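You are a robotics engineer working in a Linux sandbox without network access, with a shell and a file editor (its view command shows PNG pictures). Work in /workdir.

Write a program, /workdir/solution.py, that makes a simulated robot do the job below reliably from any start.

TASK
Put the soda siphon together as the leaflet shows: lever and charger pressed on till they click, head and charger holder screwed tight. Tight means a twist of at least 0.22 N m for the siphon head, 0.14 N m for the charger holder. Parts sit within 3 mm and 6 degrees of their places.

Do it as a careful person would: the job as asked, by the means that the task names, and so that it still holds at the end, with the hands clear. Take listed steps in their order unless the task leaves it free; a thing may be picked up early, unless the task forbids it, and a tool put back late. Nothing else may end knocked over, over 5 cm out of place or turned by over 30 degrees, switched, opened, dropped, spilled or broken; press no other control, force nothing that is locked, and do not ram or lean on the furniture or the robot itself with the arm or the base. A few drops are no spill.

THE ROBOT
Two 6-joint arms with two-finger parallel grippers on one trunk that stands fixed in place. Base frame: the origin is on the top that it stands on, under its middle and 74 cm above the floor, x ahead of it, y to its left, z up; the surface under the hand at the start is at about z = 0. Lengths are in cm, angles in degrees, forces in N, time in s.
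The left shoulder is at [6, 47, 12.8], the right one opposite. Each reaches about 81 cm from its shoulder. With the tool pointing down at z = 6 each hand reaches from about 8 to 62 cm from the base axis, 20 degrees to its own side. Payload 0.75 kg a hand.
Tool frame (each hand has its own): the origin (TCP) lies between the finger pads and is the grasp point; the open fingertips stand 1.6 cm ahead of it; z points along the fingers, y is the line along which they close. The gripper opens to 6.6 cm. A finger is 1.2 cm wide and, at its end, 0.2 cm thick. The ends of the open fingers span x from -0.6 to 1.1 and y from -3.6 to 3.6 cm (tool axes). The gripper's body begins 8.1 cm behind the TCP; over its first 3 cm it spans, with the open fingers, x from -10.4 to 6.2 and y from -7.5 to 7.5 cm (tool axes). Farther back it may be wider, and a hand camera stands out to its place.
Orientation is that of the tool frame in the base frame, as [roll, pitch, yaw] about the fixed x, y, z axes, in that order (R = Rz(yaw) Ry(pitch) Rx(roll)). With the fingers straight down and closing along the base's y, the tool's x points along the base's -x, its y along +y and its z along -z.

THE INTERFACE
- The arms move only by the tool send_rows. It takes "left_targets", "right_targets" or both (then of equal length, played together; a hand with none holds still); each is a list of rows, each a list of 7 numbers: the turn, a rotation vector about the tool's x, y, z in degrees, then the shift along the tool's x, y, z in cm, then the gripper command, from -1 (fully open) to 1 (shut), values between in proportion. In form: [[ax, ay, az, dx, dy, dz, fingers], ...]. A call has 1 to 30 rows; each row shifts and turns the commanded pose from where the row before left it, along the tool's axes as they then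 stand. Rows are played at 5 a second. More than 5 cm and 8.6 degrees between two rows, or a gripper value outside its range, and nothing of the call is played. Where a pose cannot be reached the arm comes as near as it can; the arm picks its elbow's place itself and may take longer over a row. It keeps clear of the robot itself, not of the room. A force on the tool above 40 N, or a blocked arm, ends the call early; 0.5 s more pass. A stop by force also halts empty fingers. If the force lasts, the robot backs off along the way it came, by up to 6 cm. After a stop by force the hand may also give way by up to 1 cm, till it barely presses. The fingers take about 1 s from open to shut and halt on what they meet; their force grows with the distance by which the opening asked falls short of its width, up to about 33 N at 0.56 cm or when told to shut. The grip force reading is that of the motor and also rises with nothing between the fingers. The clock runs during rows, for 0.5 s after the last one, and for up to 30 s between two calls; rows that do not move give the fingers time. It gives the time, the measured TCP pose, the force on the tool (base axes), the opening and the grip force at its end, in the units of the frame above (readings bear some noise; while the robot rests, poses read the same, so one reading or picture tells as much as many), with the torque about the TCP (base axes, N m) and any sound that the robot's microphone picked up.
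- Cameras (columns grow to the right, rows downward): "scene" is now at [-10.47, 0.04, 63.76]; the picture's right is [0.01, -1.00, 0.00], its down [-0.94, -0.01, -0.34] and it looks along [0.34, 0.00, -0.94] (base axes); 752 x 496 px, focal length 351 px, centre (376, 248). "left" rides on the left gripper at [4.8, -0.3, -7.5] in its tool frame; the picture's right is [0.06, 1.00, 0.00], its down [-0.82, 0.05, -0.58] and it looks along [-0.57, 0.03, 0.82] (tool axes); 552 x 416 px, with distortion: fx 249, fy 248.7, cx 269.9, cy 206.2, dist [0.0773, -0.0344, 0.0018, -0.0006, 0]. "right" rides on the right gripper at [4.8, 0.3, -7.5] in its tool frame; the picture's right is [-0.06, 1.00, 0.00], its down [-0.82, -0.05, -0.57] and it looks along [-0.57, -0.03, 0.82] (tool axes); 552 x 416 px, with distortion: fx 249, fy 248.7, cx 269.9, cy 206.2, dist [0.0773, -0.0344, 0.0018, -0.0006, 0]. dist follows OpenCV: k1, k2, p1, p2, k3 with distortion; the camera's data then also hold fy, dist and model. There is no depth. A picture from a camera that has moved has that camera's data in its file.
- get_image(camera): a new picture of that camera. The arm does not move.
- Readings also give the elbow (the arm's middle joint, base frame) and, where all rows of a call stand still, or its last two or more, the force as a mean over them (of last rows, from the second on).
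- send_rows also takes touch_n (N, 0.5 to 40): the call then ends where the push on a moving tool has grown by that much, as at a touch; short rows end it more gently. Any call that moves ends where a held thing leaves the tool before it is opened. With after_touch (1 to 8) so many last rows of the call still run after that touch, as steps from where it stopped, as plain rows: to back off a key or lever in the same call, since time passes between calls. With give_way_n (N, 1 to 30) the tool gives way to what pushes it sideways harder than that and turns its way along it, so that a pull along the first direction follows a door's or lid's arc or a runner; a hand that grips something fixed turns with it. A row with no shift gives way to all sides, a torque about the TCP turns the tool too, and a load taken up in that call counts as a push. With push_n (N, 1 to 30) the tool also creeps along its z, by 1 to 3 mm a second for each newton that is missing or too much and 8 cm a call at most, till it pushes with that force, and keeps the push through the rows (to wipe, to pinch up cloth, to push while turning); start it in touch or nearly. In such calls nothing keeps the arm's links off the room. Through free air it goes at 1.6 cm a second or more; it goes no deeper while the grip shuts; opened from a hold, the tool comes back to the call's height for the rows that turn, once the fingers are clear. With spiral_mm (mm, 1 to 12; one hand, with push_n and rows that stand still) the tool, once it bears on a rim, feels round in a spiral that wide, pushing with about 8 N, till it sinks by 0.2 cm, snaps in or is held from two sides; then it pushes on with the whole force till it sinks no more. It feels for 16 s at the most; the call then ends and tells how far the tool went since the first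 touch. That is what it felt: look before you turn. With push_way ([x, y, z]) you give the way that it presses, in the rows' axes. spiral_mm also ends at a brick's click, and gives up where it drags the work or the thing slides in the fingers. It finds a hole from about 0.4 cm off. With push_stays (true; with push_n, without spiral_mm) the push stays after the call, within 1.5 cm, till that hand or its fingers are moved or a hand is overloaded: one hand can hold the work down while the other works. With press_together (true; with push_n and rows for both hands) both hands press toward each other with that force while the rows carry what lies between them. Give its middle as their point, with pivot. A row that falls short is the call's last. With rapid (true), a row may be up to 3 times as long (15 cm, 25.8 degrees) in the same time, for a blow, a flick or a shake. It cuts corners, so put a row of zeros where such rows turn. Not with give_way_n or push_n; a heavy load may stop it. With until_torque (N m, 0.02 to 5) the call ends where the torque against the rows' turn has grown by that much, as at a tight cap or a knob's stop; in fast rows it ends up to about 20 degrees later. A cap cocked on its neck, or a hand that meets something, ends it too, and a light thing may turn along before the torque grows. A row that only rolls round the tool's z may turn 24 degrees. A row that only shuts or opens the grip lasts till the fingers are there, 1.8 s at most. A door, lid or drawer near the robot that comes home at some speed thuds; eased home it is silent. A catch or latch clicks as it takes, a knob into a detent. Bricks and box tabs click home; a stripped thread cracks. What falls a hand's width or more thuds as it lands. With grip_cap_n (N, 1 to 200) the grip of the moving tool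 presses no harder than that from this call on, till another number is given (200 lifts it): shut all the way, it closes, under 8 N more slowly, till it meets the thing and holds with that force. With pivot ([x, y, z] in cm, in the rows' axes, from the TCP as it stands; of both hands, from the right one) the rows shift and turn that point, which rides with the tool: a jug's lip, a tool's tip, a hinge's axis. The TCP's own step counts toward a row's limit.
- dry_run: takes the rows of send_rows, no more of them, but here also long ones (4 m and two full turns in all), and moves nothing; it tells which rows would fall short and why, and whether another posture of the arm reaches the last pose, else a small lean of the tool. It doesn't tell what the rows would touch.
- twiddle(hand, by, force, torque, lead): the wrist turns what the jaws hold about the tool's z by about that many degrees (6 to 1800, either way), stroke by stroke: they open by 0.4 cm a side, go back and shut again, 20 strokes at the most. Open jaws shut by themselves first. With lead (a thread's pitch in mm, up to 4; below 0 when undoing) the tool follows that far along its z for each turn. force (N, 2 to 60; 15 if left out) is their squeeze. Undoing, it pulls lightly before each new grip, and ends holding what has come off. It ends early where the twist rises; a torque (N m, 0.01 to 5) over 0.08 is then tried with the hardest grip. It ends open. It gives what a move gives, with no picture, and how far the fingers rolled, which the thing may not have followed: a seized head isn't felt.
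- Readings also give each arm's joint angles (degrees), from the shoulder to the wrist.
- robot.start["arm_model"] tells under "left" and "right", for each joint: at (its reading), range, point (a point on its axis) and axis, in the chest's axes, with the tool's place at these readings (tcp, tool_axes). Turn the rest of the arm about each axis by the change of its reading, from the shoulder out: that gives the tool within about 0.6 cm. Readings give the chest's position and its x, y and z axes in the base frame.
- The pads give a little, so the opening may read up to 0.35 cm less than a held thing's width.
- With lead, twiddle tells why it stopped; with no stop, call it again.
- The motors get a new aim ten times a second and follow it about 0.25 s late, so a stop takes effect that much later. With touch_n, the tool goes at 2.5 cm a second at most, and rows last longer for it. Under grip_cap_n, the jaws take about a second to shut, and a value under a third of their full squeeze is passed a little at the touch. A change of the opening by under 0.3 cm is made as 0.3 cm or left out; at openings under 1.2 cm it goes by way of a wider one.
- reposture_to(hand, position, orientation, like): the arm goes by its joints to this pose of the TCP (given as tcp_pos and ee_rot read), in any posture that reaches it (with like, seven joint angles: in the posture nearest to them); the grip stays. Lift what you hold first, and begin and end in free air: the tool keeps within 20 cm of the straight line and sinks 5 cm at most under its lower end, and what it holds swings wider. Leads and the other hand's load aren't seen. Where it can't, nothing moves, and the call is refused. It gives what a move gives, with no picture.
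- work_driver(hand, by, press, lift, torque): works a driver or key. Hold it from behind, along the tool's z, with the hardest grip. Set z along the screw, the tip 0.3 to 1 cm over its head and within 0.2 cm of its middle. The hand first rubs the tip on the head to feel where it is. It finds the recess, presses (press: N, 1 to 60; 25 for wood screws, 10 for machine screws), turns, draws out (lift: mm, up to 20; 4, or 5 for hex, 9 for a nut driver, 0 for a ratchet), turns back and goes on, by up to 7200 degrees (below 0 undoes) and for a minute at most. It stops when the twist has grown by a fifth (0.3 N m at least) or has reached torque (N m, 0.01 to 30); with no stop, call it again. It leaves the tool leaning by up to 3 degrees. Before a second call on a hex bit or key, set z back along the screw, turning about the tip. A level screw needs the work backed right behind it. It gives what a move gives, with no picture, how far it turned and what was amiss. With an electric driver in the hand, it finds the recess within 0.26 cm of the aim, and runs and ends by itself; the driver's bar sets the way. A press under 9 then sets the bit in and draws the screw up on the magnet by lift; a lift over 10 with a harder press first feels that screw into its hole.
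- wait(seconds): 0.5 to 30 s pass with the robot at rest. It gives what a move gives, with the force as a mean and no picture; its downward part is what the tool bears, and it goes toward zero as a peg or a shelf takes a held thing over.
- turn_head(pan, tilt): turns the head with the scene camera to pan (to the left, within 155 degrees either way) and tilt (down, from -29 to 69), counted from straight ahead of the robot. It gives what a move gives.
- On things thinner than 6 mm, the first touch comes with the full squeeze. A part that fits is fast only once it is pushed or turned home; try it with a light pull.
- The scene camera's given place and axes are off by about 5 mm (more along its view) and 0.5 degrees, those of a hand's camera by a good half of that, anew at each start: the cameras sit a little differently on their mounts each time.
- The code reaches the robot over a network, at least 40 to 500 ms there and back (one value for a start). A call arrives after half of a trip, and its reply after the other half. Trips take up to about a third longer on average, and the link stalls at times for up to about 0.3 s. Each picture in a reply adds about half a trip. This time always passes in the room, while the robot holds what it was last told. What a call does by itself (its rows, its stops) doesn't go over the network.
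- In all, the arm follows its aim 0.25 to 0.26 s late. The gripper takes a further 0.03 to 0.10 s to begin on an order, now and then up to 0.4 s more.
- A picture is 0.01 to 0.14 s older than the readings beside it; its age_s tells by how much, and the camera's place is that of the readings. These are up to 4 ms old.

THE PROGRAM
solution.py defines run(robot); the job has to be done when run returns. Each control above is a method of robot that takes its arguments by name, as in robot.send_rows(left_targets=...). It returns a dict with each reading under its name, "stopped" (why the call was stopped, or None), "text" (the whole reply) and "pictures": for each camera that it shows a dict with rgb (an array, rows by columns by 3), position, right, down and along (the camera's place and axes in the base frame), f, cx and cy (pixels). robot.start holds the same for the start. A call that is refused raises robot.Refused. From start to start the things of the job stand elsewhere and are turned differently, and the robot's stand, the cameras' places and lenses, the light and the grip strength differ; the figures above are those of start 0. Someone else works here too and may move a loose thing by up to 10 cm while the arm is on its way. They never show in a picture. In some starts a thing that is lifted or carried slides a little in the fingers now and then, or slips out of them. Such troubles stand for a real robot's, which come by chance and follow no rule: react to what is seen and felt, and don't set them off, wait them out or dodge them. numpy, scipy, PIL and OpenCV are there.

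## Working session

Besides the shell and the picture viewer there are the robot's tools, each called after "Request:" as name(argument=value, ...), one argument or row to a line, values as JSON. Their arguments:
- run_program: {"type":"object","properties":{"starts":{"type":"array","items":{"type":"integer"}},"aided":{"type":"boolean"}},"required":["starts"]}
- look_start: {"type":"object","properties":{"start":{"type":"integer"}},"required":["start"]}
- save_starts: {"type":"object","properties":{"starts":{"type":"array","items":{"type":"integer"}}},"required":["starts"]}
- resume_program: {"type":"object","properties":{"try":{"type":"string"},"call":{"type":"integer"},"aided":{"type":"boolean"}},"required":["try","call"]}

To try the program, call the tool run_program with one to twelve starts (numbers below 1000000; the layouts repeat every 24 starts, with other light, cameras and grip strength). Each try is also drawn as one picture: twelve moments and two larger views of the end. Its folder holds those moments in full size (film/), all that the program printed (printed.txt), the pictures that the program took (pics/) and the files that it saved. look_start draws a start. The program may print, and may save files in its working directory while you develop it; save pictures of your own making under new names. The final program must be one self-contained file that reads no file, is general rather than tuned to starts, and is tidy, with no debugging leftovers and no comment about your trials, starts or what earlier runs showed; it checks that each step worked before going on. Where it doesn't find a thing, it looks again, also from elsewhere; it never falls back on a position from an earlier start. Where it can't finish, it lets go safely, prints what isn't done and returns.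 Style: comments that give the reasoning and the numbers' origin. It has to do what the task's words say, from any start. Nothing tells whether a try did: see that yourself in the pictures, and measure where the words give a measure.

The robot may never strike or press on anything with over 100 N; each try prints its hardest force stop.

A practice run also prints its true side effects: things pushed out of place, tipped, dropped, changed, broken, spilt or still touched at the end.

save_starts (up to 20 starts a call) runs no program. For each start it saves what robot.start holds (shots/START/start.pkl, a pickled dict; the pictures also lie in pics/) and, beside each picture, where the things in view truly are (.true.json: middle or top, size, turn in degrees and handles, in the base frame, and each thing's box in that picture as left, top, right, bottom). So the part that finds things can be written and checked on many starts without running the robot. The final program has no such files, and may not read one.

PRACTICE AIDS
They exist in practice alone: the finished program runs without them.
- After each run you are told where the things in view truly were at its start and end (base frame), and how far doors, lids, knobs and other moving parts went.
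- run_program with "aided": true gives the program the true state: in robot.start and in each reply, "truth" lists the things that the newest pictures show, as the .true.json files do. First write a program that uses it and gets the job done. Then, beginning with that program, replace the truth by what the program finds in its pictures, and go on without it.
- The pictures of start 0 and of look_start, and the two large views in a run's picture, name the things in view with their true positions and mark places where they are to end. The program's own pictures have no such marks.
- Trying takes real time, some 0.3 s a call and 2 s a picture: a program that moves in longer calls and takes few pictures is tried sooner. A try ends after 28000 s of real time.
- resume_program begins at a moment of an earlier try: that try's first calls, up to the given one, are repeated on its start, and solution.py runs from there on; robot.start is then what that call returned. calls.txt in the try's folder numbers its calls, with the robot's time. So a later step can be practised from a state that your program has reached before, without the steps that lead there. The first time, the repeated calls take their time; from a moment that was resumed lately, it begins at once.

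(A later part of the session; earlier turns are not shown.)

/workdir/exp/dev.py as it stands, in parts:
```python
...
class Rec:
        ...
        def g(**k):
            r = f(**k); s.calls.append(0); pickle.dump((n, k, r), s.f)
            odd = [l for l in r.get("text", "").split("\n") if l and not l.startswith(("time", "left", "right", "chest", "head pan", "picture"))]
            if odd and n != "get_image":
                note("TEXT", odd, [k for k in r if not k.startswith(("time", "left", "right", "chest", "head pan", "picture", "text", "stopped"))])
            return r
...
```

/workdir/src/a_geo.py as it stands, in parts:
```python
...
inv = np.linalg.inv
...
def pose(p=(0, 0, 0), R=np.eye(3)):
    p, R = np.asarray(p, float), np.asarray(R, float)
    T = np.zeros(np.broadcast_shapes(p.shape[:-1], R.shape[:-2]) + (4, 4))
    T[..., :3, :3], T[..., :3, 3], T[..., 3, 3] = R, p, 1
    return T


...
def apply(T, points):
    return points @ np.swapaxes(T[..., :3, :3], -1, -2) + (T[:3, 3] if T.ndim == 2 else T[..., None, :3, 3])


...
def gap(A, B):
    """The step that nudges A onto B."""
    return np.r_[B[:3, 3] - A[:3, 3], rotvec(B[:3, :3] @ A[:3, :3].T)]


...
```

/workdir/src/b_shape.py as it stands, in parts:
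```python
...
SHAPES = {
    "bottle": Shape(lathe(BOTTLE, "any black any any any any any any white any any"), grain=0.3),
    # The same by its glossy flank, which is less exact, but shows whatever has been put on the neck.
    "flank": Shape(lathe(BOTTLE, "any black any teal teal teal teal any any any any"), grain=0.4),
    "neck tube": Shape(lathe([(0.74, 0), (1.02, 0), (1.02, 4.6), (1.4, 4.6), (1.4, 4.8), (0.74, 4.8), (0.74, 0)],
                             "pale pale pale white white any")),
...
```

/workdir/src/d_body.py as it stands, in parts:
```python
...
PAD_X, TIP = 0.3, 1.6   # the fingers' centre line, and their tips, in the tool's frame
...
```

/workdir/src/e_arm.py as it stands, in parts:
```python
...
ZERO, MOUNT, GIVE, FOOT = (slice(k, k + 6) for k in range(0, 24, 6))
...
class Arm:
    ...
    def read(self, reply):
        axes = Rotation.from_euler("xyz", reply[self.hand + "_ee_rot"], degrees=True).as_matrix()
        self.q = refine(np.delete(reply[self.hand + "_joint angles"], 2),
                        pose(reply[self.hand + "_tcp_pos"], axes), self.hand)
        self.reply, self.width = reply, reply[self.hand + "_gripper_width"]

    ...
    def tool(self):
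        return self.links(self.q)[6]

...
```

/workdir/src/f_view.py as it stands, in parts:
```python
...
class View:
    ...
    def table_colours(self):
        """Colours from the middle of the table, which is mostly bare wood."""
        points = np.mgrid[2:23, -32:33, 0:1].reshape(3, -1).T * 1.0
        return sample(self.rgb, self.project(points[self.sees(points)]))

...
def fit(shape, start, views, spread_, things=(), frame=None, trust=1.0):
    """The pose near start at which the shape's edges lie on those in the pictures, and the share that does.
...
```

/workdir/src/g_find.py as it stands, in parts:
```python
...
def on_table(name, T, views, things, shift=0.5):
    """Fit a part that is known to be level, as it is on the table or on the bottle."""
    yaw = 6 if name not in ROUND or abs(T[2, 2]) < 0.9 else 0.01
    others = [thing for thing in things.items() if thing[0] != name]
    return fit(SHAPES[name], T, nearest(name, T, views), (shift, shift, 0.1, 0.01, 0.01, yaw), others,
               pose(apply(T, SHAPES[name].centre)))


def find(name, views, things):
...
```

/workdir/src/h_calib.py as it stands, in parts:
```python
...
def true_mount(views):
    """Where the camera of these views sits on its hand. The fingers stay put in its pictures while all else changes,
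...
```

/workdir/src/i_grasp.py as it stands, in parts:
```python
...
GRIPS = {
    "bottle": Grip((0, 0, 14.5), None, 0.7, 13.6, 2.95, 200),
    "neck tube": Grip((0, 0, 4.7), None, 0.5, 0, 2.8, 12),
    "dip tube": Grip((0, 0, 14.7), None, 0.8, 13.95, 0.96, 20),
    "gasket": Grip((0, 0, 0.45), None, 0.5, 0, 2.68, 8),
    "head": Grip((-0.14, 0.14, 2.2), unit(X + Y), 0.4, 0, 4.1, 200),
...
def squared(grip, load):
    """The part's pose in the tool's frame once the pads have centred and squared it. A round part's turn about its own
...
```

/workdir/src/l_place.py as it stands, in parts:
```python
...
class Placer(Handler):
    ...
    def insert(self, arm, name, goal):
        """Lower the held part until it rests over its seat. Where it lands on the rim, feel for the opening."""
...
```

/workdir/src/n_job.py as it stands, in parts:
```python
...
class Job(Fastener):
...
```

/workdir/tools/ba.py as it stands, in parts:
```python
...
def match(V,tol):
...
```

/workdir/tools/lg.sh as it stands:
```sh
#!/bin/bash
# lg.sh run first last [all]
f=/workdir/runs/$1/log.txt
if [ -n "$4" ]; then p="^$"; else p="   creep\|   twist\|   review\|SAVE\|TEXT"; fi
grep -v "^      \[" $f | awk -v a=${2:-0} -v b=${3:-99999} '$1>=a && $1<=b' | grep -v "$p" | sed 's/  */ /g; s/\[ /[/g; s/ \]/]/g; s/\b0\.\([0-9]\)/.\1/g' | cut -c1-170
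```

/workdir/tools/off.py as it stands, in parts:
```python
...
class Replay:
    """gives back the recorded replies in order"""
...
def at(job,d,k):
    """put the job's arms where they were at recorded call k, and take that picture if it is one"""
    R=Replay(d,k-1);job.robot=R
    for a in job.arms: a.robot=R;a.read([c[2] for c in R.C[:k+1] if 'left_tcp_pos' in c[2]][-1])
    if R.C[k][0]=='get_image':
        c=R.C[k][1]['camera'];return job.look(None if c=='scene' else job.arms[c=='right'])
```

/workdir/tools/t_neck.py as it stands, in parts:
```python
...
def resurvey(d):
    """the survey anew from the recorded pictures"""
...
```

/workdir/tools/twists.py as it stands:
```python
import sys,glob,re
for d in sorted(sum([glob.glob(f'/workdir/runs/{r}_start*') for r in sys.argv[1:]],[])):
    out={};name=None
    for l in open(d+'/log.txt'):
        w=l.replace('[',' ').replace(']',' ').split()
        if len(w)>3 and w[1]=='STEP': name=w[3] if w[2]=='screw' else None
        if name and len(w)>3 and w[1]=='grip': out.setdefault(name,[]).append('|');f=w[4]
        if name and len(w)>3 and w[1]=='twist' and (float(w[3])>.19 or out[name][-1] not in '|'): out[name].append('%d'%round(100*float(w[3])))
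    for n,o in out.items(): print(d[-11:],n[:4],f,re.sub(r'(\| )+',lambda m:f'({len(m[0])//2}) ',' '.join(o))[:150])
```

```bash
cd /workdir && cat tools/t_neck.py tools/off.py; cat tools/pecks.sh; tools/pecks.sh 041; cat src/f_view.py
```

```text
import sys;sys.path.insert(0,'/workdir/tools')
from off import *
def resurvey(d):
    """the survey anew from the recorded pictures"""
    R=Replay(d);job=Job(R);old=state(f'{d}/state_11_0.pkl')
    Arm.travel=lambda *a,**k:None
    pics=[k for k in range(1,60) if R.C[k][0]=='get_image'];seq=iter(pics)
    def look(arm=None):
        k=next(seq);R.k=k-1
        for a in job.arms: a.read([c[2] for c in R.C[:k+1] if 'left_tcp_pos' in c[2]][-1])
        return Cell.look(job,arm)
    def tour(arm): return [look(arm) for k in pics if R.C[k][1]['camera']==arm.hand and k<pics[[R.C[j][1]['camera'] for j in pics].index('scene',1)]]
    job.look,job.tour=look,tour;R.turn_head=lambda **k:None
    job.survey();del job.look,job.tour
    return job,old,R
if __name__=='__main__':
    d='041_start59';job,old,R=resurvey(d)
    for a,b in zip(job.arms,old.arms): print(a.errors[:12],'\n',b.errors[:12])
    arm=job.arms[0];V={k:at(job,d,k) for k in(83,85,93,95,97,99,124)}
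    N=on_table('neck tube',job.things['neck tube'],[V[83],V[85]],job.things,.4)[0];arm.read(R.C[90][2]);load=squared(GRIPS['neck tube'],inv(arm.tool)@N)
    vs=[imagined(V[k],V[99].tool) for k in(93,95,97,99)];fr=V[99].tool@pose((.3,0,1.1))
    T,s=fit(SHAPES['neck tube'],V[99].tool@load,vs,(0.15, 0.07, 0.12, 0.7, 1.3, 0.7),(),fr,.25);print('in hand',s,gap(inv(fr)@V[99].tool@load,inv(fr)@T));l2=inv(V[99].tool)@T
    B=state(f'{d}/state_10_0.pkl').things['bottle'];B[2,3]=0
    for k in(95,97,99): V[k].held=[(SHAPES['neck tube'],V[k].tool@l2)]
    for zs in(.1,.3):
        B2,s=fit(SHAPES['bottle'],B,[V[k] for k in(95,97,99)],(.5,.5,zs,.01,.01,.01));print('bottle',s,B2[:3,3])
    for k in(97,99): print('  single',gap(B2,fit(SHAPES['bottle'],B2,[V[k]],(.3,.3,.01,.01,.01,.01))[0])[:3])
    for k in(103,104,105,106,107,111,112,113,114,115):
        arm.read(R.C[k][2]);ax=rot(heading(arm.tool[:3,1])*Z)@rot(-90*Z);print(k,ax.T@((arm.tool@l2)[:3,3]-B2[:3,3]-15.4*Z),'%.1f'%arm.bearing(-Z))
import sys;sys.path.insert(0,'/workdir/tools')
from lib import *
_n,_s=note,show
exec(open('/workdir/exp/dev.py').read());note,show=_n,_s
class Dummy: pass
def state(path): return load(Dummy(),'/workdir/runs/'+path)
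class Replay:
    """gives back the recorded replies in order"""
    class Refused(Exception): pass
    def __init__(s,d,first=0):
        s.C=pickle.load(open(f'/workdir/runs/{d}/calls.pkl','rb'));s.k=first;s.start=s.C[first][2]
    def __getattr__(s,n):
        def g(**k):
            s.k+=1;assert s.C[s.k][0]==n,(s.k,n,s.C[s.k][0]);return s.C[s.k][2]
        return g
def at(job,d,k):
    """put the job's arms where they were at recorded call k, and take that picture if it is one"""
    R=Replay(d,k-1);job.robot=R
    for a in job.arms: a.robot=R;a.read([c[2] for c in R.C[:k+1] if 'left_tcp_pos' in c[2]][-1])
    if R.C[k][0]=='get_image':
        c=R.C[k][1]['camera'];return job.look(None if c=='scene' else job.arms[c=='right'])
#!/bin/bash
for d in runs/$1_start*; do echo -n "${d##*start}: "; grep "lowered\|SETBACK" $d/log.txt | sed 's/neck tube/neck/; s/dip tube/dip/; s/\[ */[/g; s/  */ /g' | awk '$2=="SETBACK"{printf " !"; next} {if($3!=p) printf " | %s", substr($3,1,3); p=$3; for(i=4;i<=NF;i++) if ($i ~ /\]$/) {printf " %s", $(i+1); break}}'; echo; done | sed 's/ 0\./ ./g'
16:  | nec 3.30 .71 | dip 12.61 .11 | gas .17 | hea .52 | lev .68 .86 .09 | cha .88 | hol 5.07 .74
17:  ! | nec 3.38 .68 | dip 12.52 .19 | gas .25 | hea .57 | lev .80 .83 .87 .84 .89 .18 | cha 1.22 | hol 5.02 .72
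19:  ! | nec 3.39 .71 | dip 12.59 .16 | gas .21 | hea .74 | lev .73 .86 .85 .84 .85 .85 .85 .84 .19 | cha .93 | hol 4.89 .69
20:  | nec 3.26 .66 | dip 12.58 -0.04 ! | gas .20 | hea .69 | lev .90 .78 .10 | cha 1.01 | hol 5.01 .63
22:  | nec 3.41 .61 | dip 12.55 .17 | gas .22 | hea .99 | lev .80 .88 .87 .16 | cha 1.11 | hol 5.07 .74
23:  | nec 3.45 .64 | dip 12.54 .18 | gas .26 | hea .69 | lev .74 .14 | cha .79 | hol 5.07 .77
42:  | nec 3.42 .66 | dip 12.56 .15 | gas .59 .16 | hea .78 | lev .95 .78 .85 .84 .07 ! | cha .87 | hol 5.06 .74
45:  | nec 3.36 .68 | dip 12.56 .16 | gas .23 | hea .52 | lev .81 .82 .88 .08 | cha 1.13 | hol 4.98 .73
59:  | nec 4.03 4.20 3.38 4.05 4.01 4.03 3.98 3.98 3.59 4.39 3.78 3.59 3.43 4.15 3.36 ! | dip 12.61 .07 ! | gas .26 | hea .72 | lev .40 .80 .82 .14 | cha 1.10 | hol 5.05 .77
61:  | nec 3.32 .67 | dip 12.54 .12 | gas .19 | hea 2.31 .74 | lev .97 .18 | cha .95 | hol 5.03 .77


# ---------------------------------------------------------------- pictures

def ramp(value, zero, one):
    return np.clip((value - zero) / (one - zero), 0, 1)


def sample(image, pixels):
    pixels = pixels.astype(np.float32)
    flat = pixels.reshape(-1, 2)
    flat = np.r_[flat, np.zeros((-len(flat) % 256, 2), np.float32)].reshape(-1, 256, 2)
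    if not flat.size:
        return np.zeros(pixels.shape[:-1] + image.shape[2:], np.float32)
    out = cv2.remap(image, flat, None, cv2.INTER_LINEAR, borderMode=cv2.BORDER_REPLICATE)
    return out.reshape((-1,) + image.shape[2:])[:pixels.size // 2].reshape(pixels.shape[:-1] + image.shape[2:])


def given_pose(picture):
    axes = Rotation.from_matrix(np.array([picture["right"], picture["down"], picture["along"]]).T)
    return pose(picture["position"], axes.as_matrix())


class View:
    """A picture with its lens, its place (camera), and what of the robot was in the way when it was taken."""

    def __init__(self, picture, arms=(), arm=None):
        self.rgb, self.given, self.arm = picture["rgb"], given_pose(picture), arm
        self.camera = self.given
        self.focal = np.array([picture["f"], picture.get("fy", picture["f"])])
        self.centre = np.array([picture["cx"], picture["cy"]]) - 0.5   # counted from the first pixel's middle
        self.lens = np.array(picture.get("dist", np.zeros(5)), float)
        self.tool = self.fingers = self.wood = None
        self.maps, self.held = {}, []   # held: shape and pose of a part in the fingers, which hides what is behind it
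        if arm:
            # The camera's given place is a fresh reading of the arm.
            self.q = arm.q = refine(arm.q, self.camera @ inv(arm.mount), arm.hand)
            self.fingers = Shape(*(finger_shape(arm.width, side, 0.12) for side in (1, -1)), grain=9)
            self.locate()
        self.spheres = np.concatenate([np.zeros((0, 4))] + [a.spheres()[len(HAND) * (a is arm):] for a in arms]
                                      + [a.finger_spheres() for a in arms if a is not arm])

    def locate(self):
        self.tool, self.camera = self.arm.links(self.q)[6], self.arm.camera(self.q)

    @property
    def eye(self):
        return self.camera[:3, 3]

    def project(self, points):
        local = (points - self.eye) @ self.camera[:3, :3]
        x, y = np.moveaxis(local[..., :2] / np.maximum(local[..., 2:], 0.01), -1, 0)
        k1, k2, p1, p2, k3 = self.lens
        rr = np.minimum(x * x + y * y, 2.6)  # the lens model holds only inside the picture
        radial = 1 + rr * (k1 + rr * (k2 + rr * k3))
        bent = [x * radial + 2 * p1 * x * y + p2 * (rr + 2 * x * x), y * radial + p1 * (rr + 2 * y * y) + 2 * p2 * x * y]
        return np.stack(bent, -1) * self.focal + self.centre

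    def bearings(self, pixels):
        """Unit rays through these pixels, in the camera's axes."""
        flat = ((pixels - self.centre) / self.focal).reshape(-1, 1, 2)
        flat = cv2.undistortPointsIter(flat, np.eye(3), self.lens, None, None, (3, 30, 1e-9)).reshape(-1, 2)
        return unit(np.c_[flat, np.ones(len(flat))])

    def sees(self, points, things=()):
        """Which points are in the picture, and hidden neither by the robot nor by things (name, pose)."""
        pixels = self.project(points)
        seen = ((pixels > 3) & (pixels < np.array(self.rgb.shape[1::-1]) - 4)).all(1)
        seen &= (points - self.eye) @ self.camera[:3, 2] > 1
        seen[seen] = ~blocked(STAND, self.spheres, self.eye, points[seen])
        screens = [(SHAPES[name], T) for name, T in things] + self.held + [(self.fingers, self.tool)] * bool(self.arm)
        for shape, T in screens:
            local, eye = apply(inv(T), points), apply(inv(T), self.eye)
            near = seen & (norm(np.cross(unit(local - eye), shape.centre - eye), axis=1) < shape.radius)
            if near.any():
                seen[near] = ~shape.hides(eye, local[near])
        return seen

    def table_colours(self):
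        """Colours from the middle of the table, which is mostly bare wood."""
        points = np.mgrid[2:23, -32:33, 0:1].reshape(3, -1).T * 1.0
        return sample(self.rgb, self.project(points[self.sees(points)]))

    def paint(self, name):
        """How much each pixel looks like this paint (0 to 255). Colours are taken as log ratios to the bare wood,
        which cancels the camera's brightness and cast: a neutral surface has warm = -0.28 and yellow = -0.44."""
        if name not in self.maps:
            r, g, b = np.log((self.rgb + np.float32(8)) / (self.wood + 8).astype(np.float32)).transpose(2, 0, 1)
            light, warm, yellow = g, r - g, g - b
            neutral = -warm - yellow
            self.maps[name] = np.uint8(255 * {
                "black": lambda: np.maximum(ramp((r + g) / 2, -0.6, -1.25) * ramp(abs(warm), 0.9, 0.6),
                                            0.8 / 255 * self.paint("grey")),  # its sheen
                "red": lambda: ramp(warm, 0.25, 0.7),
                "teal": lambda: ramp(warm, -0.4, -0.9),
                "gold": lambda: ramp(yellow - 2 * warm, 0.12, 0.5) * ramp(yellow, -0.05, 0.15) * ramp(light, -1.2, -0.6),
                "white": lambda: ramp(neutral, 0.25, 0.6) * ramp(light, -0.5, 0.0) * ramp(warm, -0.9, -0.6),
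                "paper": lambda: ramp(neutral, 0.2, 0.45) * ramp(light, -0.4, 0.0),
                "pale": lambda: ramp(neutral, 0.1, 0.45) * ramp(light, -1.0, -0.5) * ramp(warm, -0.75, -0.45),
                "grey": lambda: ramp(neutral, 0.35, 0.8) * ramp(light, 0.15, -0.15) * ramp(light, -1.5, -1.0)
                * ramp(warm, -0.9, -0.6),
                "birch": lambda: ramp(light - warm, 0.05, 0.3) * ramp(neutral, 0.5, 0.35) * ramp(yellow, 0.35, 0.2),
                "wood": lambda: ramp(abs(warm), 0.16, 0.08) * ramp(abs(yellow - 0.08), 0.3, 0.2) * ramp(light, -0.9, -0.6),
            }[name]())
        return self.maps[name]

    def amount(self, name, pixels):
        """How much of this paint there is at these pixels (0 to 1)."""
        return sample(self.paint(name), pixels) / np.float32(255)

    def outline(self, shape, T, things=()):
        """The shape's visible edges at pose T: points, pixels, outward normals, lengths in pixels, and paints."""
        mid, run, out, inner, outer = shape.outline(apply(inv(T), self.eye))
        flip = inner == "any"
        paints, out = np.where(flip, outer, inner), np.where(flip[:, None], -out, out)
        points = apply(T, mid)
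        keep = (paints != "") & (paints != "any")
        keep[keep] = self.sees(points[keep], things)
        points, pixels = points[keep], self.project(points[keep])
        along = self.project(points + 0.1 * run[keep] @ T[:3, :3].T) - pixels
        normals = unit(along[:, ::-1] * (1, -1))
        normals *= np.sign((normals * (self.project(points + 0.02 * out[keep] @ T[:3, :3].T) - pixels)).sum(1))[:, None]
        return points, pixels, normals, np.minimum(10 * norm(along, axis=1), 6), paints[keep]

    def contrast(self, pixels, normals, paints, depth=1.5):
        """How much more of its paint lies just inside each edge than just outside (pixels: edges, ..., 2)."""
        out = np.zeros(pixels.shape[:-1])
        step = depth * normals.reshape((-1,) + (1,) * (pixels.ndim - 2) + (2,))
        for name in set(paints):
            k = paints == name
            out[k] = self.amount(name, pixels[k] - step[k]) - self.amount(name, pixels[k] + step[k])
        return out

    def edges(self, pixels, normals, paints, reach):
        """Along each normal: how far off the likeliest true edge is, in pixels, and how sure that is (0 to 1)."""
        offsets = np.arange(-np.ceil(reach) - 1, np.ceil(reach) + 1.1, 0.5)
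        line = pixels[:, None] + offsets[:, None] * normals[:, None]
        colours = sample(cv2.GaussianBlur(self.rgb.astype(np.float32), (0, 0), 0.6), line)
        slope = norm(colours[:, 2:] - colours[:, :-2], axis=2)
        before, here, after, offsets = slope[:, :-2], slope[:, 1:-1], slope[:, 2:], offsets[2:-2]
        sure = ramp(self.contrast(line[:, 2:-2], normals, paints), 0.03, 0.4) * ramp(here, 2, 9)
        merit = sure * np.sqrt(here) * (here >= before) * (here > after) * np.exp(-(offsets / reach) ** 2)
        i, k = np.arange(len(pixels)), merit.argmax(1)
        bulge = (before - after)[i, k] / np.minimum((before - 2 * here + after)[i, k], -1e-6)
        return offsets[k] + 0.25 * np.clip(bulge, -1, 1), sure[i, k] * (merit[i, k] > 0)


def imagined(view, tool):
    """The view's outlook if the tool were at that pose."""
    other, step = copy.copy(view), tool @ inv(view.tool)
    other.tool, other.camera, other.held = tool, step @ view.camera, [(shape, step @ T) for shape, T in view.held]
    return other


TRIALS = np.r_[np.zeros((1, 6)), np.random.default_rng(0).normal(size=(1500, 6))]


def fit(shape, start, views, spread_, things=(), frame=None, trust=1.0):
    """The pose near start at which the shape's edges lie on those in the pictures, and the share that does.
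    spread_ is how far it may have shifted and turned, along and about the axes of frame; trust weighs each view."""
    frame = pose(start[:3, 3]) if frame is None else frame
    pivot, axes, spread_ = frame[:3, 3], frame[:3, :3], np.array(spread_, float)
    x, found, total = np.zeros(6), 0.0, 0.0

    def moved():
        return frame @ pose(x[:3], rot(x[3:])) @ inv(frame) @ start

    def outlines():
        """Each view's edges, and how their pixels move with x."""
        for view in views:
            points, pixels, normals, length, paints = view.outline(shape, moved(), things)
            if len(points) > 3:
                slope = np.stack([view.project(points + 0.01 * a) - pixels for a in np.eye(3)], -1) * 100
                lever = (points - pivot - axes @ x[:3])[:, None]
                flow = np.concatenate([slope @ axes, np.radians(np.cross(lever, slope) @ axes)], -1)
                yield view, pixels, normals, length, paints, flow

    for scale in (1, 0.3):  # first by trial, since the nearest edge need not be the right one
        steps = (scale * spread_ * TRIALS).astype(np.float32)
        merit = -0.5 * (((x + steps) / spread_) ** 2).sum(1)
        for view, pixels, normals, length, paints, flow in outlines():
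            k = slice(None, None, len(pixels) // 50 + 1)
            tried = pixels[k, None] + steps @ flow[k].transpose(0, 2, 1)
            merit += 0.6 * trust * k.step * length[k] @ view.contrast(tried, normals[k], paints[k], 1 + scale)
        x = x + steps[merit.argmax()]
    # A seventh unknown is how far blur has moved all edges outward (some 0.4 px), which would pass for nearness.
    for span in (4, 2.5, 1.5, 1.5):
        H, pull, found, total = np.diag(np.r_[spread_, 0.4] ** -2), np.r_[-x / spread_ ** 2, 0], 0.0, 0.0
        for view, pixels, normals, length, paints, flow in outlines():
            off, sure = view.edges(pixels, normals, paints, span)
            J = np.c_[np.einsum("ni,nij->nj", normals, flow), np.ones(len(off))]
            weight = trust * length * sure / (1 + (2 * off / span) ** 2) / span ** 2
            H += J.T @ (J * weight[:, None])
            pull += J.T @ (weight * off)
            found += (length * sure * ramp(abs(off), 1.6, 0.6)).sum()
            total += length.sum()
        x = x + np.linalg.solve(H, pull)[:6]
    return moved(), found / (total + 15)


def on_leaflet(across, up):
    return np.array([(x, 0.5 * s, 0.866 * s) for x in across for s in up])


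def find_leaflet(view):
    """The leaflet's pose: the one that covers the most paper and has bare wood before it and on both sides."""
    zones = [(on_leaflet(np.linspace(-20, 20, 9), (1, 4, 9, 16)), 2), (on_leaflet((-22.5, -24), (0, 3, 6, 9)), -1),
             (on_leaflet((22.5, 24), (0, 3, 6, 9)), -1), (on_leaflet(np.linspace(-21, 21, 12), (-1, -2)) * (1, 2, 0), -1)]
    paper = cv2.blur(view.paint("paper").astype(np.float32) - view.paint("wood"), (5, 5))

    def merits(grid):
        T, total = pose(grid * (1, 1, 0), spin(Z, grid[:, 2])), 0
        for points, weight in zones:
            pixels = view.project(apply(T, points))
            total += weight * (sample(paper, pixels) * ((pixels > 0) & (pixels < paper.shape[::-1])).all(-1)).mean(1)
        return total

    def best(grid):
        return grid[np.concatenate([merits(part) for part in np.array_split(grid, 20)]).argmax()]

    grid = np.mgrid[-40:51:2, -40:41:2, -180:180:6].reshape(3, -1).T * 1.0
    grid = grid[(spin(Z, grid[:, 2])[:, :2, 1] * grid[:, :2]).sum(1) > 4]  # it faces the robot
    for step in (0.7, 0.25):
        grid = best(grid) + np.mgrid[-4:5, -4:5, -4:5].reshape(3, -1).T * (step, step, 2.5 * step)
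    x, y, yaw = best(grid)
    return fit(SHAPES["leaflet"], pose((x, y, 0), rot(yaw * Z)), [view], (1, 1, 0.01, 0.1, 0.1, 2))
```

```bash
cd /workdir && export OMP_NUM_THREADS=1 OPENBLAS_NUM_THREADS=1 && cat tools/lib.py | head -60 && cat src/d_body.py | head -70
```

```text
import sys,pickle,json,glob,time,os
_R='/workdir/'
for _f in sorted(glob.glob(_R+'src/*.py')): exec(compile(open(_f).read(),_f,'exec'))
def note(*a):pass
def show(*a,**k):pass
sys.path.insert(0,_R+'tools')
from sheet import sheet
np.set_printoptions(precision=2,suppress=True,linewidth=200)
def overlay(view,items,things=(),box_=None,sz=None,gain=1.):
    """items: (shape,T)"""
    O=[view.outline(s,T,things) for s,T in items]
    H,W=view.rgb.shape[:2];A=np.array([[1.,0,0],[0,1,0]]);size=(W,H)
    if sz:
        u=np.concatenate([view.project(apply(T,s.mid[::7])) for s,T in items]);lo=np.clip(u.min(0),0,[W,H]);hi=np.clip(u.max(0),0,[W,H]);c=(lo+hi)/2;k=sz/((hi-lo).max()*1.15+24)
        A=np.array([[k,0,sz/2-k*c[0]],[0,k,sz/2-k*c[1]]]);size=(sz,sz)
    im=cv2.warpAffine(view.rgb[...,::-1],A,size,flags=cv2.INTER_CUBIC);im=(255*(im/255)**(1/gain)).astype(np.uint8)
    for P,u,n,l,p in O:
        if not len(u): continue
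        off,sure=view.edges(u,n,p,1.5)
        for q,g in zip(u@A[:,:2].T+A[:,2],sure*ramp(abs(off),1.6,.6)): cv2.circle(im,tuple((q*16).astype(int)),14,(0,255,0) if g>.4 else (255,0,255),-1,cv2.LINE_AA,4)
    return im


# ---------------------------------------------------------------- room
# The arms are sets of balls (x, y, z, radius); everything else is boxes and cylinders.

def balls(a, b, count):
    return np.linspace(a, b, count)


def solid(low, high, round_=False, frame=np.eye(4)):
    low, high = np.array(low, float), np.array(high, float)
    return frame @ pose((low + high) / 2), (high - low) / 2, round_


def post(radius, z0, z1, x=0.0, y=0.0, frame=np.eye(4)):
    return solid((x - radius, y - radius, z0), (x + radius, y + radius, z1), True, frame)


# The robot's fixed parts, from pictures: the camera mast, and each arm's plate, column and rear box.
STAND = [post(5, -1, 4.6), post(3.9, 4, 11), post(1.9, 0, 60, frame=pose(10 * Z, rot(-17.3 * Y)))]
for y in (47, -47):
    STAND += [post(10.4, -1, 1.1, 6, y), post(7, 0, 9, 6, y), post(5.5, 8, 15.5, 6, y),
              solid((-14, y - 5.5, -1), (0, y + 5.5, 6.5))]

# The controller stalls an arm that, by its readings, would enter this larger shell by 0 to 1 cm (mapped with dry runs).
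SHELL = STAND[:3]
for y in (47, -47):
    SHELL += [post(11.3, -1, 9, 6, y), post(5.5, 8, 17.3, 6, y), solid((-15.4, y - 6.3, -1), (0, y + 6.3, 9.6))]

SOLIDS = {
    "bottle": [post(3.15, 0, 13.2), post(1.45, 13, 15.4)],
    "neck tube": [post(1.4, 0, 4.8)],
    "dip tube": [post(0.5, 0, 15.3), post(1.4, 13.7, 14)],
    "gasket": [post(1.35, 0, 0.8)],
    "head": [post(2.05, 0, 4.6), post(0.55, 4, 5.5), post(1.15, 2.6, 4.7, SOCKET), solid((-0.55, -6, 1), (0.55, -2, 4))],
    "lever": [solid((-0.8, -0.8, 0), (0.8, 5.3, 1.7))],
    "charger": [post(0.9, 0, 6.5)],
    "holder": [post(1.35, 0, 7)],
    "block": [solid((-9.5, -3.5, 0), (9.5, 3.5, 3))],
    # The board with all that stands under it, and whatever it may hide from the camera behind it.
    "leaflet": [solid((-21.3, 0, -20), (21.3, 30.7, 0.4), frame=turn(60 * X)), solid((-34, 18, 0), (34, 50, 27))],
    # What screwing needs round the bottle's axis: room for the fingers and the spout, and for the hand's body.
    "work": [post(6.4, 14, 21), post(14, 24, 60)],
}

PAD_X, TIP = 0.3, 1.6   # the fingers' centre line, and their tips, in the tool's frame
TIPS = pose((PAD_X, 0, TIP))
HAND = np.r_[balls((-0.4, -6.3, -9.2, 2.1), (-0.4, 6.3, -9.2, 2.1), 7),      # rail
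             balls((1.1, -6.3, -9.2, 2.1), (1.1, 6.3, -9.2, 2.1), 7),
             balls((3.4, 0, -8.8, 1.0), (5.1, 0, -8.4, 1.7), 2),             # hand camera
             balls((-1.6, 0, -12, 3.6), (-9.4, 0, -12, 3.7), 4),             # motor and bracket
             balls((0, 0, -15.5, 4.2), (0, 0, -20, 4.2), 3)]                 # wrist
FOREARM = balls((0, 0, 0, 3.8), (0, 0, 25, 3.8), 8)
UPPER_ARM = balls((0, 0, 7, 3.6), (0, 0, 30, 3.6), 7)


def finger_section(z):
    """Half the width, and the thickness, of the wedge-shaped finger at this z of the tool's frame."""
    back = np.minimum(TIP - z, 7.6)
    return 0.52 + 0.27 * back, 0.2 + 0.36 * back


def finger_balls(opening):
    z = np.array([1.5, 1.1, 0.5, -0.3, -1.3, -2.6, -4.1, -5.8, -7.2])
    half, thick = finger_section(z)
    return np.concatenate([np.c_[PAD_X + edge * (half - thick / 2), side * (opening + thick) / 2, z, 0.56 * thick]
                           for side in (1, -1) for edge in (1, -1)])


def finger_shape(opening, side, spare):
```

```bash
cd /workdir && export OMP_NUM_THREADS=1 OPENBLAS_NUM_THREADS=1 && cat > tools/t_mount.py <<'EOF'
import sys;sys.path.insert(0,'/workdir/tools')
from off import *
import re as _re
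def note(*a):
    if a[0]=='mount': print('   ',*a)
import off, lib
lib.note=note
for d in sorted(glob.glob('/workdir/runs/041_start*')):
    d=os.path.basename(d);R=Replay(d);job=Job(R);print(d)
    pics=[k for k in range(1,60) if R.C[k][0]=='get_image']
    last=pics[[R.C[j][1]['camera'] for j in pics].index('scene',1)]
    for arm in job.arms:
        V=[at(job,d,k) for k in pics if R.C[k][1]['camera']==arm.hand and k<last]
        w=np.median(np.concatenate([v.table_colours() for v in V]),0)
        for v in V: v.wood=w
        true_mount(V)
EOF
python3 tools/t_mount.py
```

```text
041_start16
    mount 0.9425423401818445 [ 0.03  0.2   0.1  -0.    0.   -0.16]
    mount 0.952311085929707 [ 0.39 -0.02 -0.23  0.   -0.    0.16]
041_start17
    mount 0.949270452443316 [ 0.18 -0.17 -0.2  -0.    0.   -0.05]
    mount 0.9510544305137113 [ 0.08  0.09 -0.18  0.    0.   -0.  ]
041_start19
    mount 0.9492429414591413 [-0.07  0.02  0.08 -0.    0.    0.05]
    mount 0.93048751326296 [-0.46 -0.17  0.66  0.    0.    0.01]
041_start20
    mount 0.9551806519980881 [-0.16 -0.27 -0.2  -0.    0.    0.05]
    mount 0.9358773368013178 [ 0.08 -0.09 -0.01  0.    0.   -0.1 ]
041_start22
    mount 0.7820693763397415 [-0.01  0.24 -0.31 -0.   -0.   -0.2 ]
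    mount 0.9199283540701331 [ 0.16  0.25 -0.4   0.   -0.   -0.21]
041_start23
    mount 0.944983781151572 [-0.21  0.23  0.29 -0.    0.    0.12]
    mount 0.9304464755413066 [-0.71  0.08  0.41 -0.    0.    0.24]
041_start42
    mount 0.9559893440326015 [ 0.16 -0.3  -0.23  0.    0.   -0.06]
    mount 0.9541308142937193 [ 0.17 -0.14  0.01  0.   -0.   -0.08]
041_start45
    mount 0.9505505219014737 [ 0.06 -0.59  0.22  0.    0.   -0.27]
    mount 0.9358315888272194 [-0.17 -0.21  0.16  0.    0.   -0.3 ]
041_start59
    mount 0.8970172026856332 [ 0.14 -0.15 -0.14  0.    0.   -0.14]
    mount 0.9490437354334461 [ 0.01 -0.16  0.07  0.    0.   -0.18]
041_start61
    mount 0.9139648483031515 [-0.29  0.03  0.27 -0.    0.    0.23]
    mount 0.9315427558691121 [ 0.14  0.32 -0.09 -0.   -0.    0.05]
```

```bash
cd /workdir && export OMP_NUM_THREADS=1 OPENBLAS_NUM_THREADS=1 && cat > tools/t_mount2.py <<'EOF'
import sys;sys.path.insert(0,'/workdir/tools')
from t_neck import *
import re as _re
for s in sys.argv[1:]:
    d='041_start'+s
    cache=f'/tmp/rs_{s}.pkl'
    job,old,R=resurvey(d)
    print(d,*[a.errors[MOUNT] for a in job.arms])
    L=open(f'/workdir/runs/{d}/log.txt').read().split('\n');first=False
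    for l in L:
        if ' take ' in l: first=True
        m=_re.match(r' *(\d+) in hand (.*?) \d',l)
        if m and first:
            first=False;k=int(m.group(1));name=m.group(2)
            if name not in('neck tube','gasket','bottle','dip tube','charger','lever'): continue
            # the pose before: from the last sighting and the tool at the grip
            hand=R.C[k][1]['camera'];g=GRIPS[name]
            looks=[j for j in range(k-1,k-16,-1) if R.C[j][0]=='get_image' and R.C[j][1]['camera']==hand][:2]
            gk=[int(x.split()[0]) for x in L if ' grip '+name in x and int(x.split()[0])<k][-1]
            out=[]
            for J in (old,job):
                arm=J.arms[hand=='right']
                V=[at(J,d,j) for j in looks]
                T,sh=find(name,V,{})
                if T is None or sh<.3: out.append('not found');continue
                T=on_table(name,T,V,{},.4)[0]
                arm.read(R.C[gk-1][2]);off=inv(arm.tool)@T;load=squared(g,off)
                v=at(J,d,k);fr=v.tool@pose((PAD_X,0,TIP-g.depth))
                T,sh=fit(SHAPES[name],v.tool@load,[v],(0.15,0.2,0.12,0.3,1.3,0.3),(),fr)
                p=np.array(g.point,float)
                out.append(f'{sh:.2f} pre {apply(off,p)[1]:5.2f} {apply(inv(v.tool)@T,p)-apply(load,p)} {gap(load,inv(v.tool)@T)[3:]}')
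            print('  ',hand[0],name[:4],' | '.join(out))
EOF
(python3 tools/t_mount2.py 16 45 59 61 > /tmp/a.txt 2>&1 &  python3 tools/t_mount2.py 19 20 23 42 > /tmp/b.txt 2>&1; wait); cat /tmp/a.txt /tmp/b.txt | sed 's/  */ /g; s/\[ /[/g; s/\b0\.\([0-9]\)/.\1/g'
```

```text
041_start16 [-.02 .06 -0. .18 -.14 -.04] [-.04 0. -.01 .22 .09 -.01]
 r bott not found | .83 pre .03 [-.06 -.01 -.04] [.09 -.04 -.04]
 l neck .56 pre .04 [-.04 .15 -.18] [-.32 -1.05 -0. ] | .58 pre -.03 [-.05 .07 -.15] [-.25 -2.01 -.01]
 l dip .30 pre .01 [-.14 .17 .11] [.09 .2 -.01] | .37 pre -.05 [-.12 .08 .12] [-.07 .09 .01]
 l gask .85 pre .03 [-.25 .15 .03] [-0. -.34 0. ] | .89 pre -.04 [-.25 .08 .03] [0. -.32 0. ]
 l leve .74 pre .02 [-.08 .1 -.07] [.69 .02 -.95] | .76 pre -.05 [-.08 .03 -.06] [.65 .1 -.9 ]
 l char .85 pre .09 [-.07 .14 -.04] [-.09 -.27 -.2 ] | .86 pre .02 [-.07 .06 -.05] [-.07 -.2 -.15]
041_start45 [.03 -.08 0. -.09 -.03 .02] [.05 .03 0. -.06 .07 -.04]
 l bott .81 pre .01 [.08 -.15 -.03] [-.02 -.72 .01] | .80 pre .09 [.08 -.07 -.04] [-.01 -.59 .01]
 l neck .65 pre -.04 [.08 -.17 -.08] [.66 -1.1 .01] | .64 pre .04 [.09 -.1 -.11] [.8 -.92 .01]
 l dip .63 pre .06 [-.21 -.16 -.07] [-.21 .98 .03] | .61 pre .13 [-.2 -.08 -.08] [-.18 1.02 .03]
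 l gask .81 pre -.01 [.09 -.16 .01] [.02 .5 .01] | .92 pre .06 [.09 -.08 .02] [.02 .64 .01]
 r leve .67 pre -.00 [.03 .03 -.05] [.01 -.32 -.37] | .69 pre -.00 [.02 .03 -.06] [-.01 -.14 -.28]
 l leve .70 pre -.03 [.17 -.16 .02] [.02 1.03 -.07] | .82 pre .05 [.17 -.07 .03] [-.03 1.1 .11]
 l char .71 pre -.07 [.03 -.15 -.01] [.03 .56 -.13] | .72 pre .00 [.02 -.08 0. ] [-.01 .14 -.01]
 l char .84 pre -.06 [.11 -.15 0. ] [-.03 -.3 -.2 ] | .85 pre .02 [.11 -.06 -.01] [.03 -.23 .06]
041_start59 [.01 .06 .02 -.24 -.34 -.03] [-.04 .02 -.02 -.02 -.23 .02]
 l bott .49 pre .01 [.06 .05 -.01] [-.17 .03 -0. ] | .49 pre .02 [.06 .06 -.01] [-.19 .03 -0. ]
 l neck .77 pre -.04 [-.06 .07 -.06] [-.83 -1.27 -.02] | .77 pre -.03 [-.06 .08 -.05] [-.85 -1.27 -.02]
 l dip .76 pre -.01 [-.04 .05 -.08] [.18 .5 -.02] | .75 pre .01 [-.04 .06 -.07] [.13 .48 -.01]
 l gask .87 pre -.06 [-.02 .06 .14] [-.02 -.42 0. ] | .88 pre -.05 [-.01 .07 .13] [-.03 -.42 0. ]
 l leve .82 pre -.10 [-.21 .05 .01] [.01 1.3 .05] | .84 pre -.09 [-.21 .05 .01] [-0. 1.24 .09]
 l char .73 pre .03 [.04 .05 0. ] [-.05 -.08 -.1 ] | .75 pre .04 [.04 .06 -0. ] [-.03 -.09 -.05]
041_start61 [-.02 -.09 -.01 .15 -.08 .04] [.04 0. .01 -.04 .42 -.07]
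 l neck .81 pre -.01 [.04 -.11 -.06] [.69 -.54 -0. ] | .80 pre .02 [.03 -.08 -.06] [.73 -.5 .01]
 l dip .87 pre .03 [-.03 -.1 0. ] [-.46 .54 .06] | .87 pre .06 [-.02 -.06 0. ] [-.36 .56 .05]
 l gask .85 pre .06 [.11 -.1 .14] [.03 -.56 -0. ] | .88 pre .09 [.11 -.06 .14] [.03 -.46 -0. ]
 l leve .89 pre .05 [.05 -.1 .05] [.13 .4 .62] | .89 pre .08 [.05 -.07 .05] [.13 .37 .48]
 l char .69 pre .03 [.14 -.11 -.02] [.03 .44 .05] | .69 pre .07 [.14 -.08 -.01] [-.01 .52 -.07]
041_start19 [-.04 -.09 -0. .14 .01 .03] [.02 -.02 -.01 -.05 -.19 -.04]
 l neck .71 pre .02 [.1 -.09 -.06] [.06 -.29 -.2 ] | .72 pre .03 [.1 -.07 -.06] [.06 -.35 -.2 ]
 l neck .82 pre .08 [-.1 -.09 -.21] [-.32 -.73 -.04] | .83 pre .09 [-.1 -.07 -.21] [-.29 -.7 -.03]
 l dip .59 pre -.01 [-.02 -.11 .05] [.04 -.42 -.01] | .57 pre .00 [-.02 -.1 .03] [.09 -.46 -.01]
 l gask .88 pre .04 [-.1 -.08 .08] [.04 -.74 0. ] | .88 pre .06 [-.09 -.07 .07] [.05 -.59 0. ]
 l leve .86 pre .05 [-.03 -.1 -.03] [.01 .08 .23] | .89 pre .06 [-.03 -.08 -.05] [.02 .33 .25]
 l char .82 pre .08 [-.02 -.11 -.05] [-.01 .43 -.06] | .83 pre .09 [-.03 -.09 -.05] [-.01 .49 -.05]
041_start20 [.02 -.08 .02 .1 .17 .05] [.06 -.02 -.01 -.33 .19 -0. ]
 r bott not found | not found
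 l neck .86 pre .04 [.11 -.1 -.1 ] [-.18 -.69 -.01] | .86 pre .07 [.11 -.07 -.1 ] [-.15 -.71 -.01]
 l dip .85 pre -.02 [.08 -.09 .14] [-.15 -.22 .02] | .85 pre -.00 [.08 -.06 .14] [-.1 -.2 .01]
 l gask .87 pre .04 [0. -.1 .11] [.01 -.25 0. ] | .91 pre .07 [-0. -.08 .12] [.01 -.24 0. ]
 r leve .90 pre .03 [-.06 -.09 -.04] [.11 1.62 -.38] | .86 pre .10 [-.07 -.02 -.03] [.09 1.64 -.31]
 l leve .83 pre .22 [.09 -.1 .04] [.01 1.21 -.02] | .83 pre .25 [.09 -.07 .04] [.01 1.22 -.02]
 l char .80 pre .02 [-.05 -.1 -.09] [-.01 .47 -.14] | .82 pre .05 [-.05 -.07 -.08] [-.01 .42 -.11]
041_start23 [0. .04 .01 -.11 -.12 -.05] [-.04 .03 -.01 .3 -.04 -.04]
 r bott .79 pre -.04 [.01 .11 -.1 ] [.06 -.26 -.01] | .79 pre -.11 [.02 .03 -.12] [.09 -.3 -.02]
 l neck .73 pre -.09 [.04 .06 -.22] [-.75 -1.03 -0. ] | .75 pre -.08 [.04 .06 -.21] [-.78 -1.04 -0. ]
 l dip .84 pre -.04 [-.14 .06 -.09] [.2 .19 -.03] | .85 pre -.04 [-.14 .06 -.08] [.2 .21 -.03]
 l gask .90 pre -.06 [-.04 .06 0. ] [.01 -.47 -0. ] | .90 pre -.06 [-.04 .06 0. ] [-0. -.43 -0. ]
 r leve .77 pre -.03 [-.05 .06 -.04] [-.01 -.3 .08] | .80 pre -.11 [-.05 .01 -.06] [-0. .01 .01]
 r char .72 pre -.03 [.01 .12 .01] [-0. -.09 .01] | .70 pre -.11 [.02 .04 .01] [-.04 -.01 -.13]
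041_start42 [-.05 -.06 -.01 .11 .06 .04] [.04 -.02 .01 .2 .31 -.01]
 l neck .44 pre .01 [.05 -.06 -.11] [.19 -.31 0. ] | .45 pre .03 [.06 -.04 -.11] [.2 -.41 0. ]
 l dip .77 pre -.00 [-.06 -.07 -.08] [.22 -.02 -.03] | .77 pre .01 [-.06 -.05 -.08] [.24 -.04 -.03]
 l gask .57 pre -.07 [-.07 -.08 .12] [.04 -.57 -.02] | .57 pre -.05 [-.07 -.06 .12] [.04 -.58 -.02]
 l leve .84 pre .13 [-.12 -.09 -.07] [.14 .53 -.33] | .84 pre .15 [-.11 -.07 -.07] [.12 .49 -.26]
 r char .86 pre .06 [.02 -.03 .07] [.04 .05 -.24] | .87 pre .05 [.02 -.03 .07] [.03 -.04 -.2 ]
 l char .84 pre -.04 [.04 -.07 -.08] [.03 .31 .08] | .85 pre -.02 [.04 -.05 -.08] [.06 .3 .15]
```

```bash
cd /workdir && grep -H "SETBACK" runs/041_start*/log.txt runs/040_start*/log.txt runs/039_start*/log.txt | sed 's/runs\///; s/\/log.txt//' | cut -c1-150; tools/lg.sh 041_start20 140 185; python3 tools/twists.py 041 | tail -30
```

```text
041_start17: 58 SETBACK the neck tube is not where it was
041_start19: 57 SETBACK the neck tube is not where it was
041_start20:160 SETBACK the gasket is not where it was
041_start42:427 SETBACK the charger is not where it was
041_start59:225 SETBACK the left arm was stopped: stopped in row 4 (left hand): the force on the tool passed its limit at 46 N (the readings are from 
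041_start59:283 SETBACK the gasket is not where it was
039_start28:229 SETBACK the head is not seen on its seat
039_start30:135 SETBACK the gasket is not where it was
039_start50:148 SETBACK the left arm was stopped: stopped in row 8 (left hand): the force on the tool passed its limit at 40 N (the readings are from 
039_start50:175 SETBACK the dip tube is not seen on its seat
039_start50:259 SETBACK the head is not where it was
039_start59:396 SETBACK the lever is not seen on its seat
039_start59:473 SETBACK the lever is not seen on its seat
039_start59:535 SETBACK the lever is nowhere to be seen
039_start59:596 SETBACK the lever is nowhere to be seen
039_start59:657 SETBACK the lever is nowhere to be seen
039_start59:718 SETBACK the lever is nowhere to be seen
039_start60:420 SETBACK the charger is not where it was
039_start61:658 SETBACK the left arm was stopped: stopped in row 5 (left hand): the held thing left the tool; the commanded pose is now the measured o
039_start61:665 SETBACK the left arm cannot reach along that line
039_start61:692 SETBACK the left arm was stopped: stopped in row 7 (left hand): the held thing left the tool; the commanded pose is now the measured o
039_start61:699 SETBACK the bottle is not where it was
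039_start61:767 SETBACK the bottle is nowhere to be seen
039_start61:826 SETBACK the bottle is nowhere to be seen
039_start61:885 SETBACK the bottle is nowhere to be seen
148 lowered dip tube [0. 0.] 12.58 [-.03 .03] [-.31 -.1 .12]
149 in hand dip tube .70 .67 .68 [-0. -.02 -0. .06 -.01 -.01] [-.04 -.01 .13 .05 .06 -.02]
152 lowered dip tube [0. 0.] -.04 [-.05 .01] [.11 .08 .26]
156 seated dip tube .65 [-0. -0. .07 -.34 .1 0.]
158 STEP place gasket 325.90
158 take gasket 1.63 left [115.38 -7.84 130.52 -1.6 58.51 85.12] [0. -0. -1.] (0, 0, .45)
160 sighted gasket .00 [0. 0. 0. 0. 0. 0.]
160 SETBACK the gasket is not where it was
171 find gasket .93 [-5.59 14.06 -.04] [-0. -0. 1.]
171 STEP place gasket 363.40
171 take gasket 1.66 left [107.46 4.78 115.51 1.52 59.86 111.34] [.05 -0. -1.] (0, 0, .45)
173 sighted gasket .88 [.01 -.01 .08 -0. -0. 0.]
175 sighted gasket .90 [-.04 .03 .02 -0. 0. -0.]
175 sighted gasket .91 [.02 -.01 -.02 -0. -0. -0.]
181 grip gasket 2.66 6.10
183 in hand gasket .87 .87 .85 [-0. -.11 .12 .06 -.18 .02] [-.05 0. .09 .02 -1.26 0.]
185 in hand gasket .88 .82 .79 [-0. 0. 0. -0. .09 -0.] [-.06 0. .11 .09 -1.35 .01]
185 vantages [[2.5, 2.5, -2.5], [2.5, -2.5, -2.5]] [173.42 170.61]
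041_start16 head 32.70 (7) 20 0 35 10 7 9 8 10 8 20 10 7 37 65
041_start16 hold 32.70 (4) 20 7 44
041_start17 head 33.20 (7) 20 0 33 38 42 35 47 46 48 51 61
041_start17 hold 33.20 (4) 20 13 24 29 30 24 30 30 45
041_start19 head 33.00 (7) 20 11 36 45 47 58
041_start19 hold 33.00 (4) 21 26 22 23 26 25 30 29 30 29 30 27 (1) 32 35 36
041_start20 head 33.10 (6) 20 22 28 29 34 37 49 55 61
041_start20 hold 33.10 (4) 20 8 23 29 30 26 27 28 32 37
041_start22 head 32.80 (6) 20 11 32 41 40 44 52 60
041_start22 hold 32.80 (4) 20 10 27 22 27 28 32 31 26 27 24 37
041_start23 head 32.80 (6) 20 9 11 11 10 8 9 20 10 48 54 57
041_start23 hold 32.80 (4) 20 7 23 29 29 26 26 32 28 29 32 28 30 (1) 23 34 37
041_start42 head 32.90 (6) 20 3 37 49 60
041_start42 hold 32.90 (4) 20 13 41
041_start45 head 32.90 (6) 20 0 34 47 56
041_start45 hold 32.90 (4) 20 8 28 39
041_start59 head 33.10 (7) 20 9 43 45 44 57
041_start59 hold 33.10 (7) 20 7 29 21 34 24 34 32 35 36
041_start61 head 27.10 (7) 20 4 38 56
041_start61 hold 27.10 (4) 24 22 22 20 30 26 32 25 31 27 32 30 38
```

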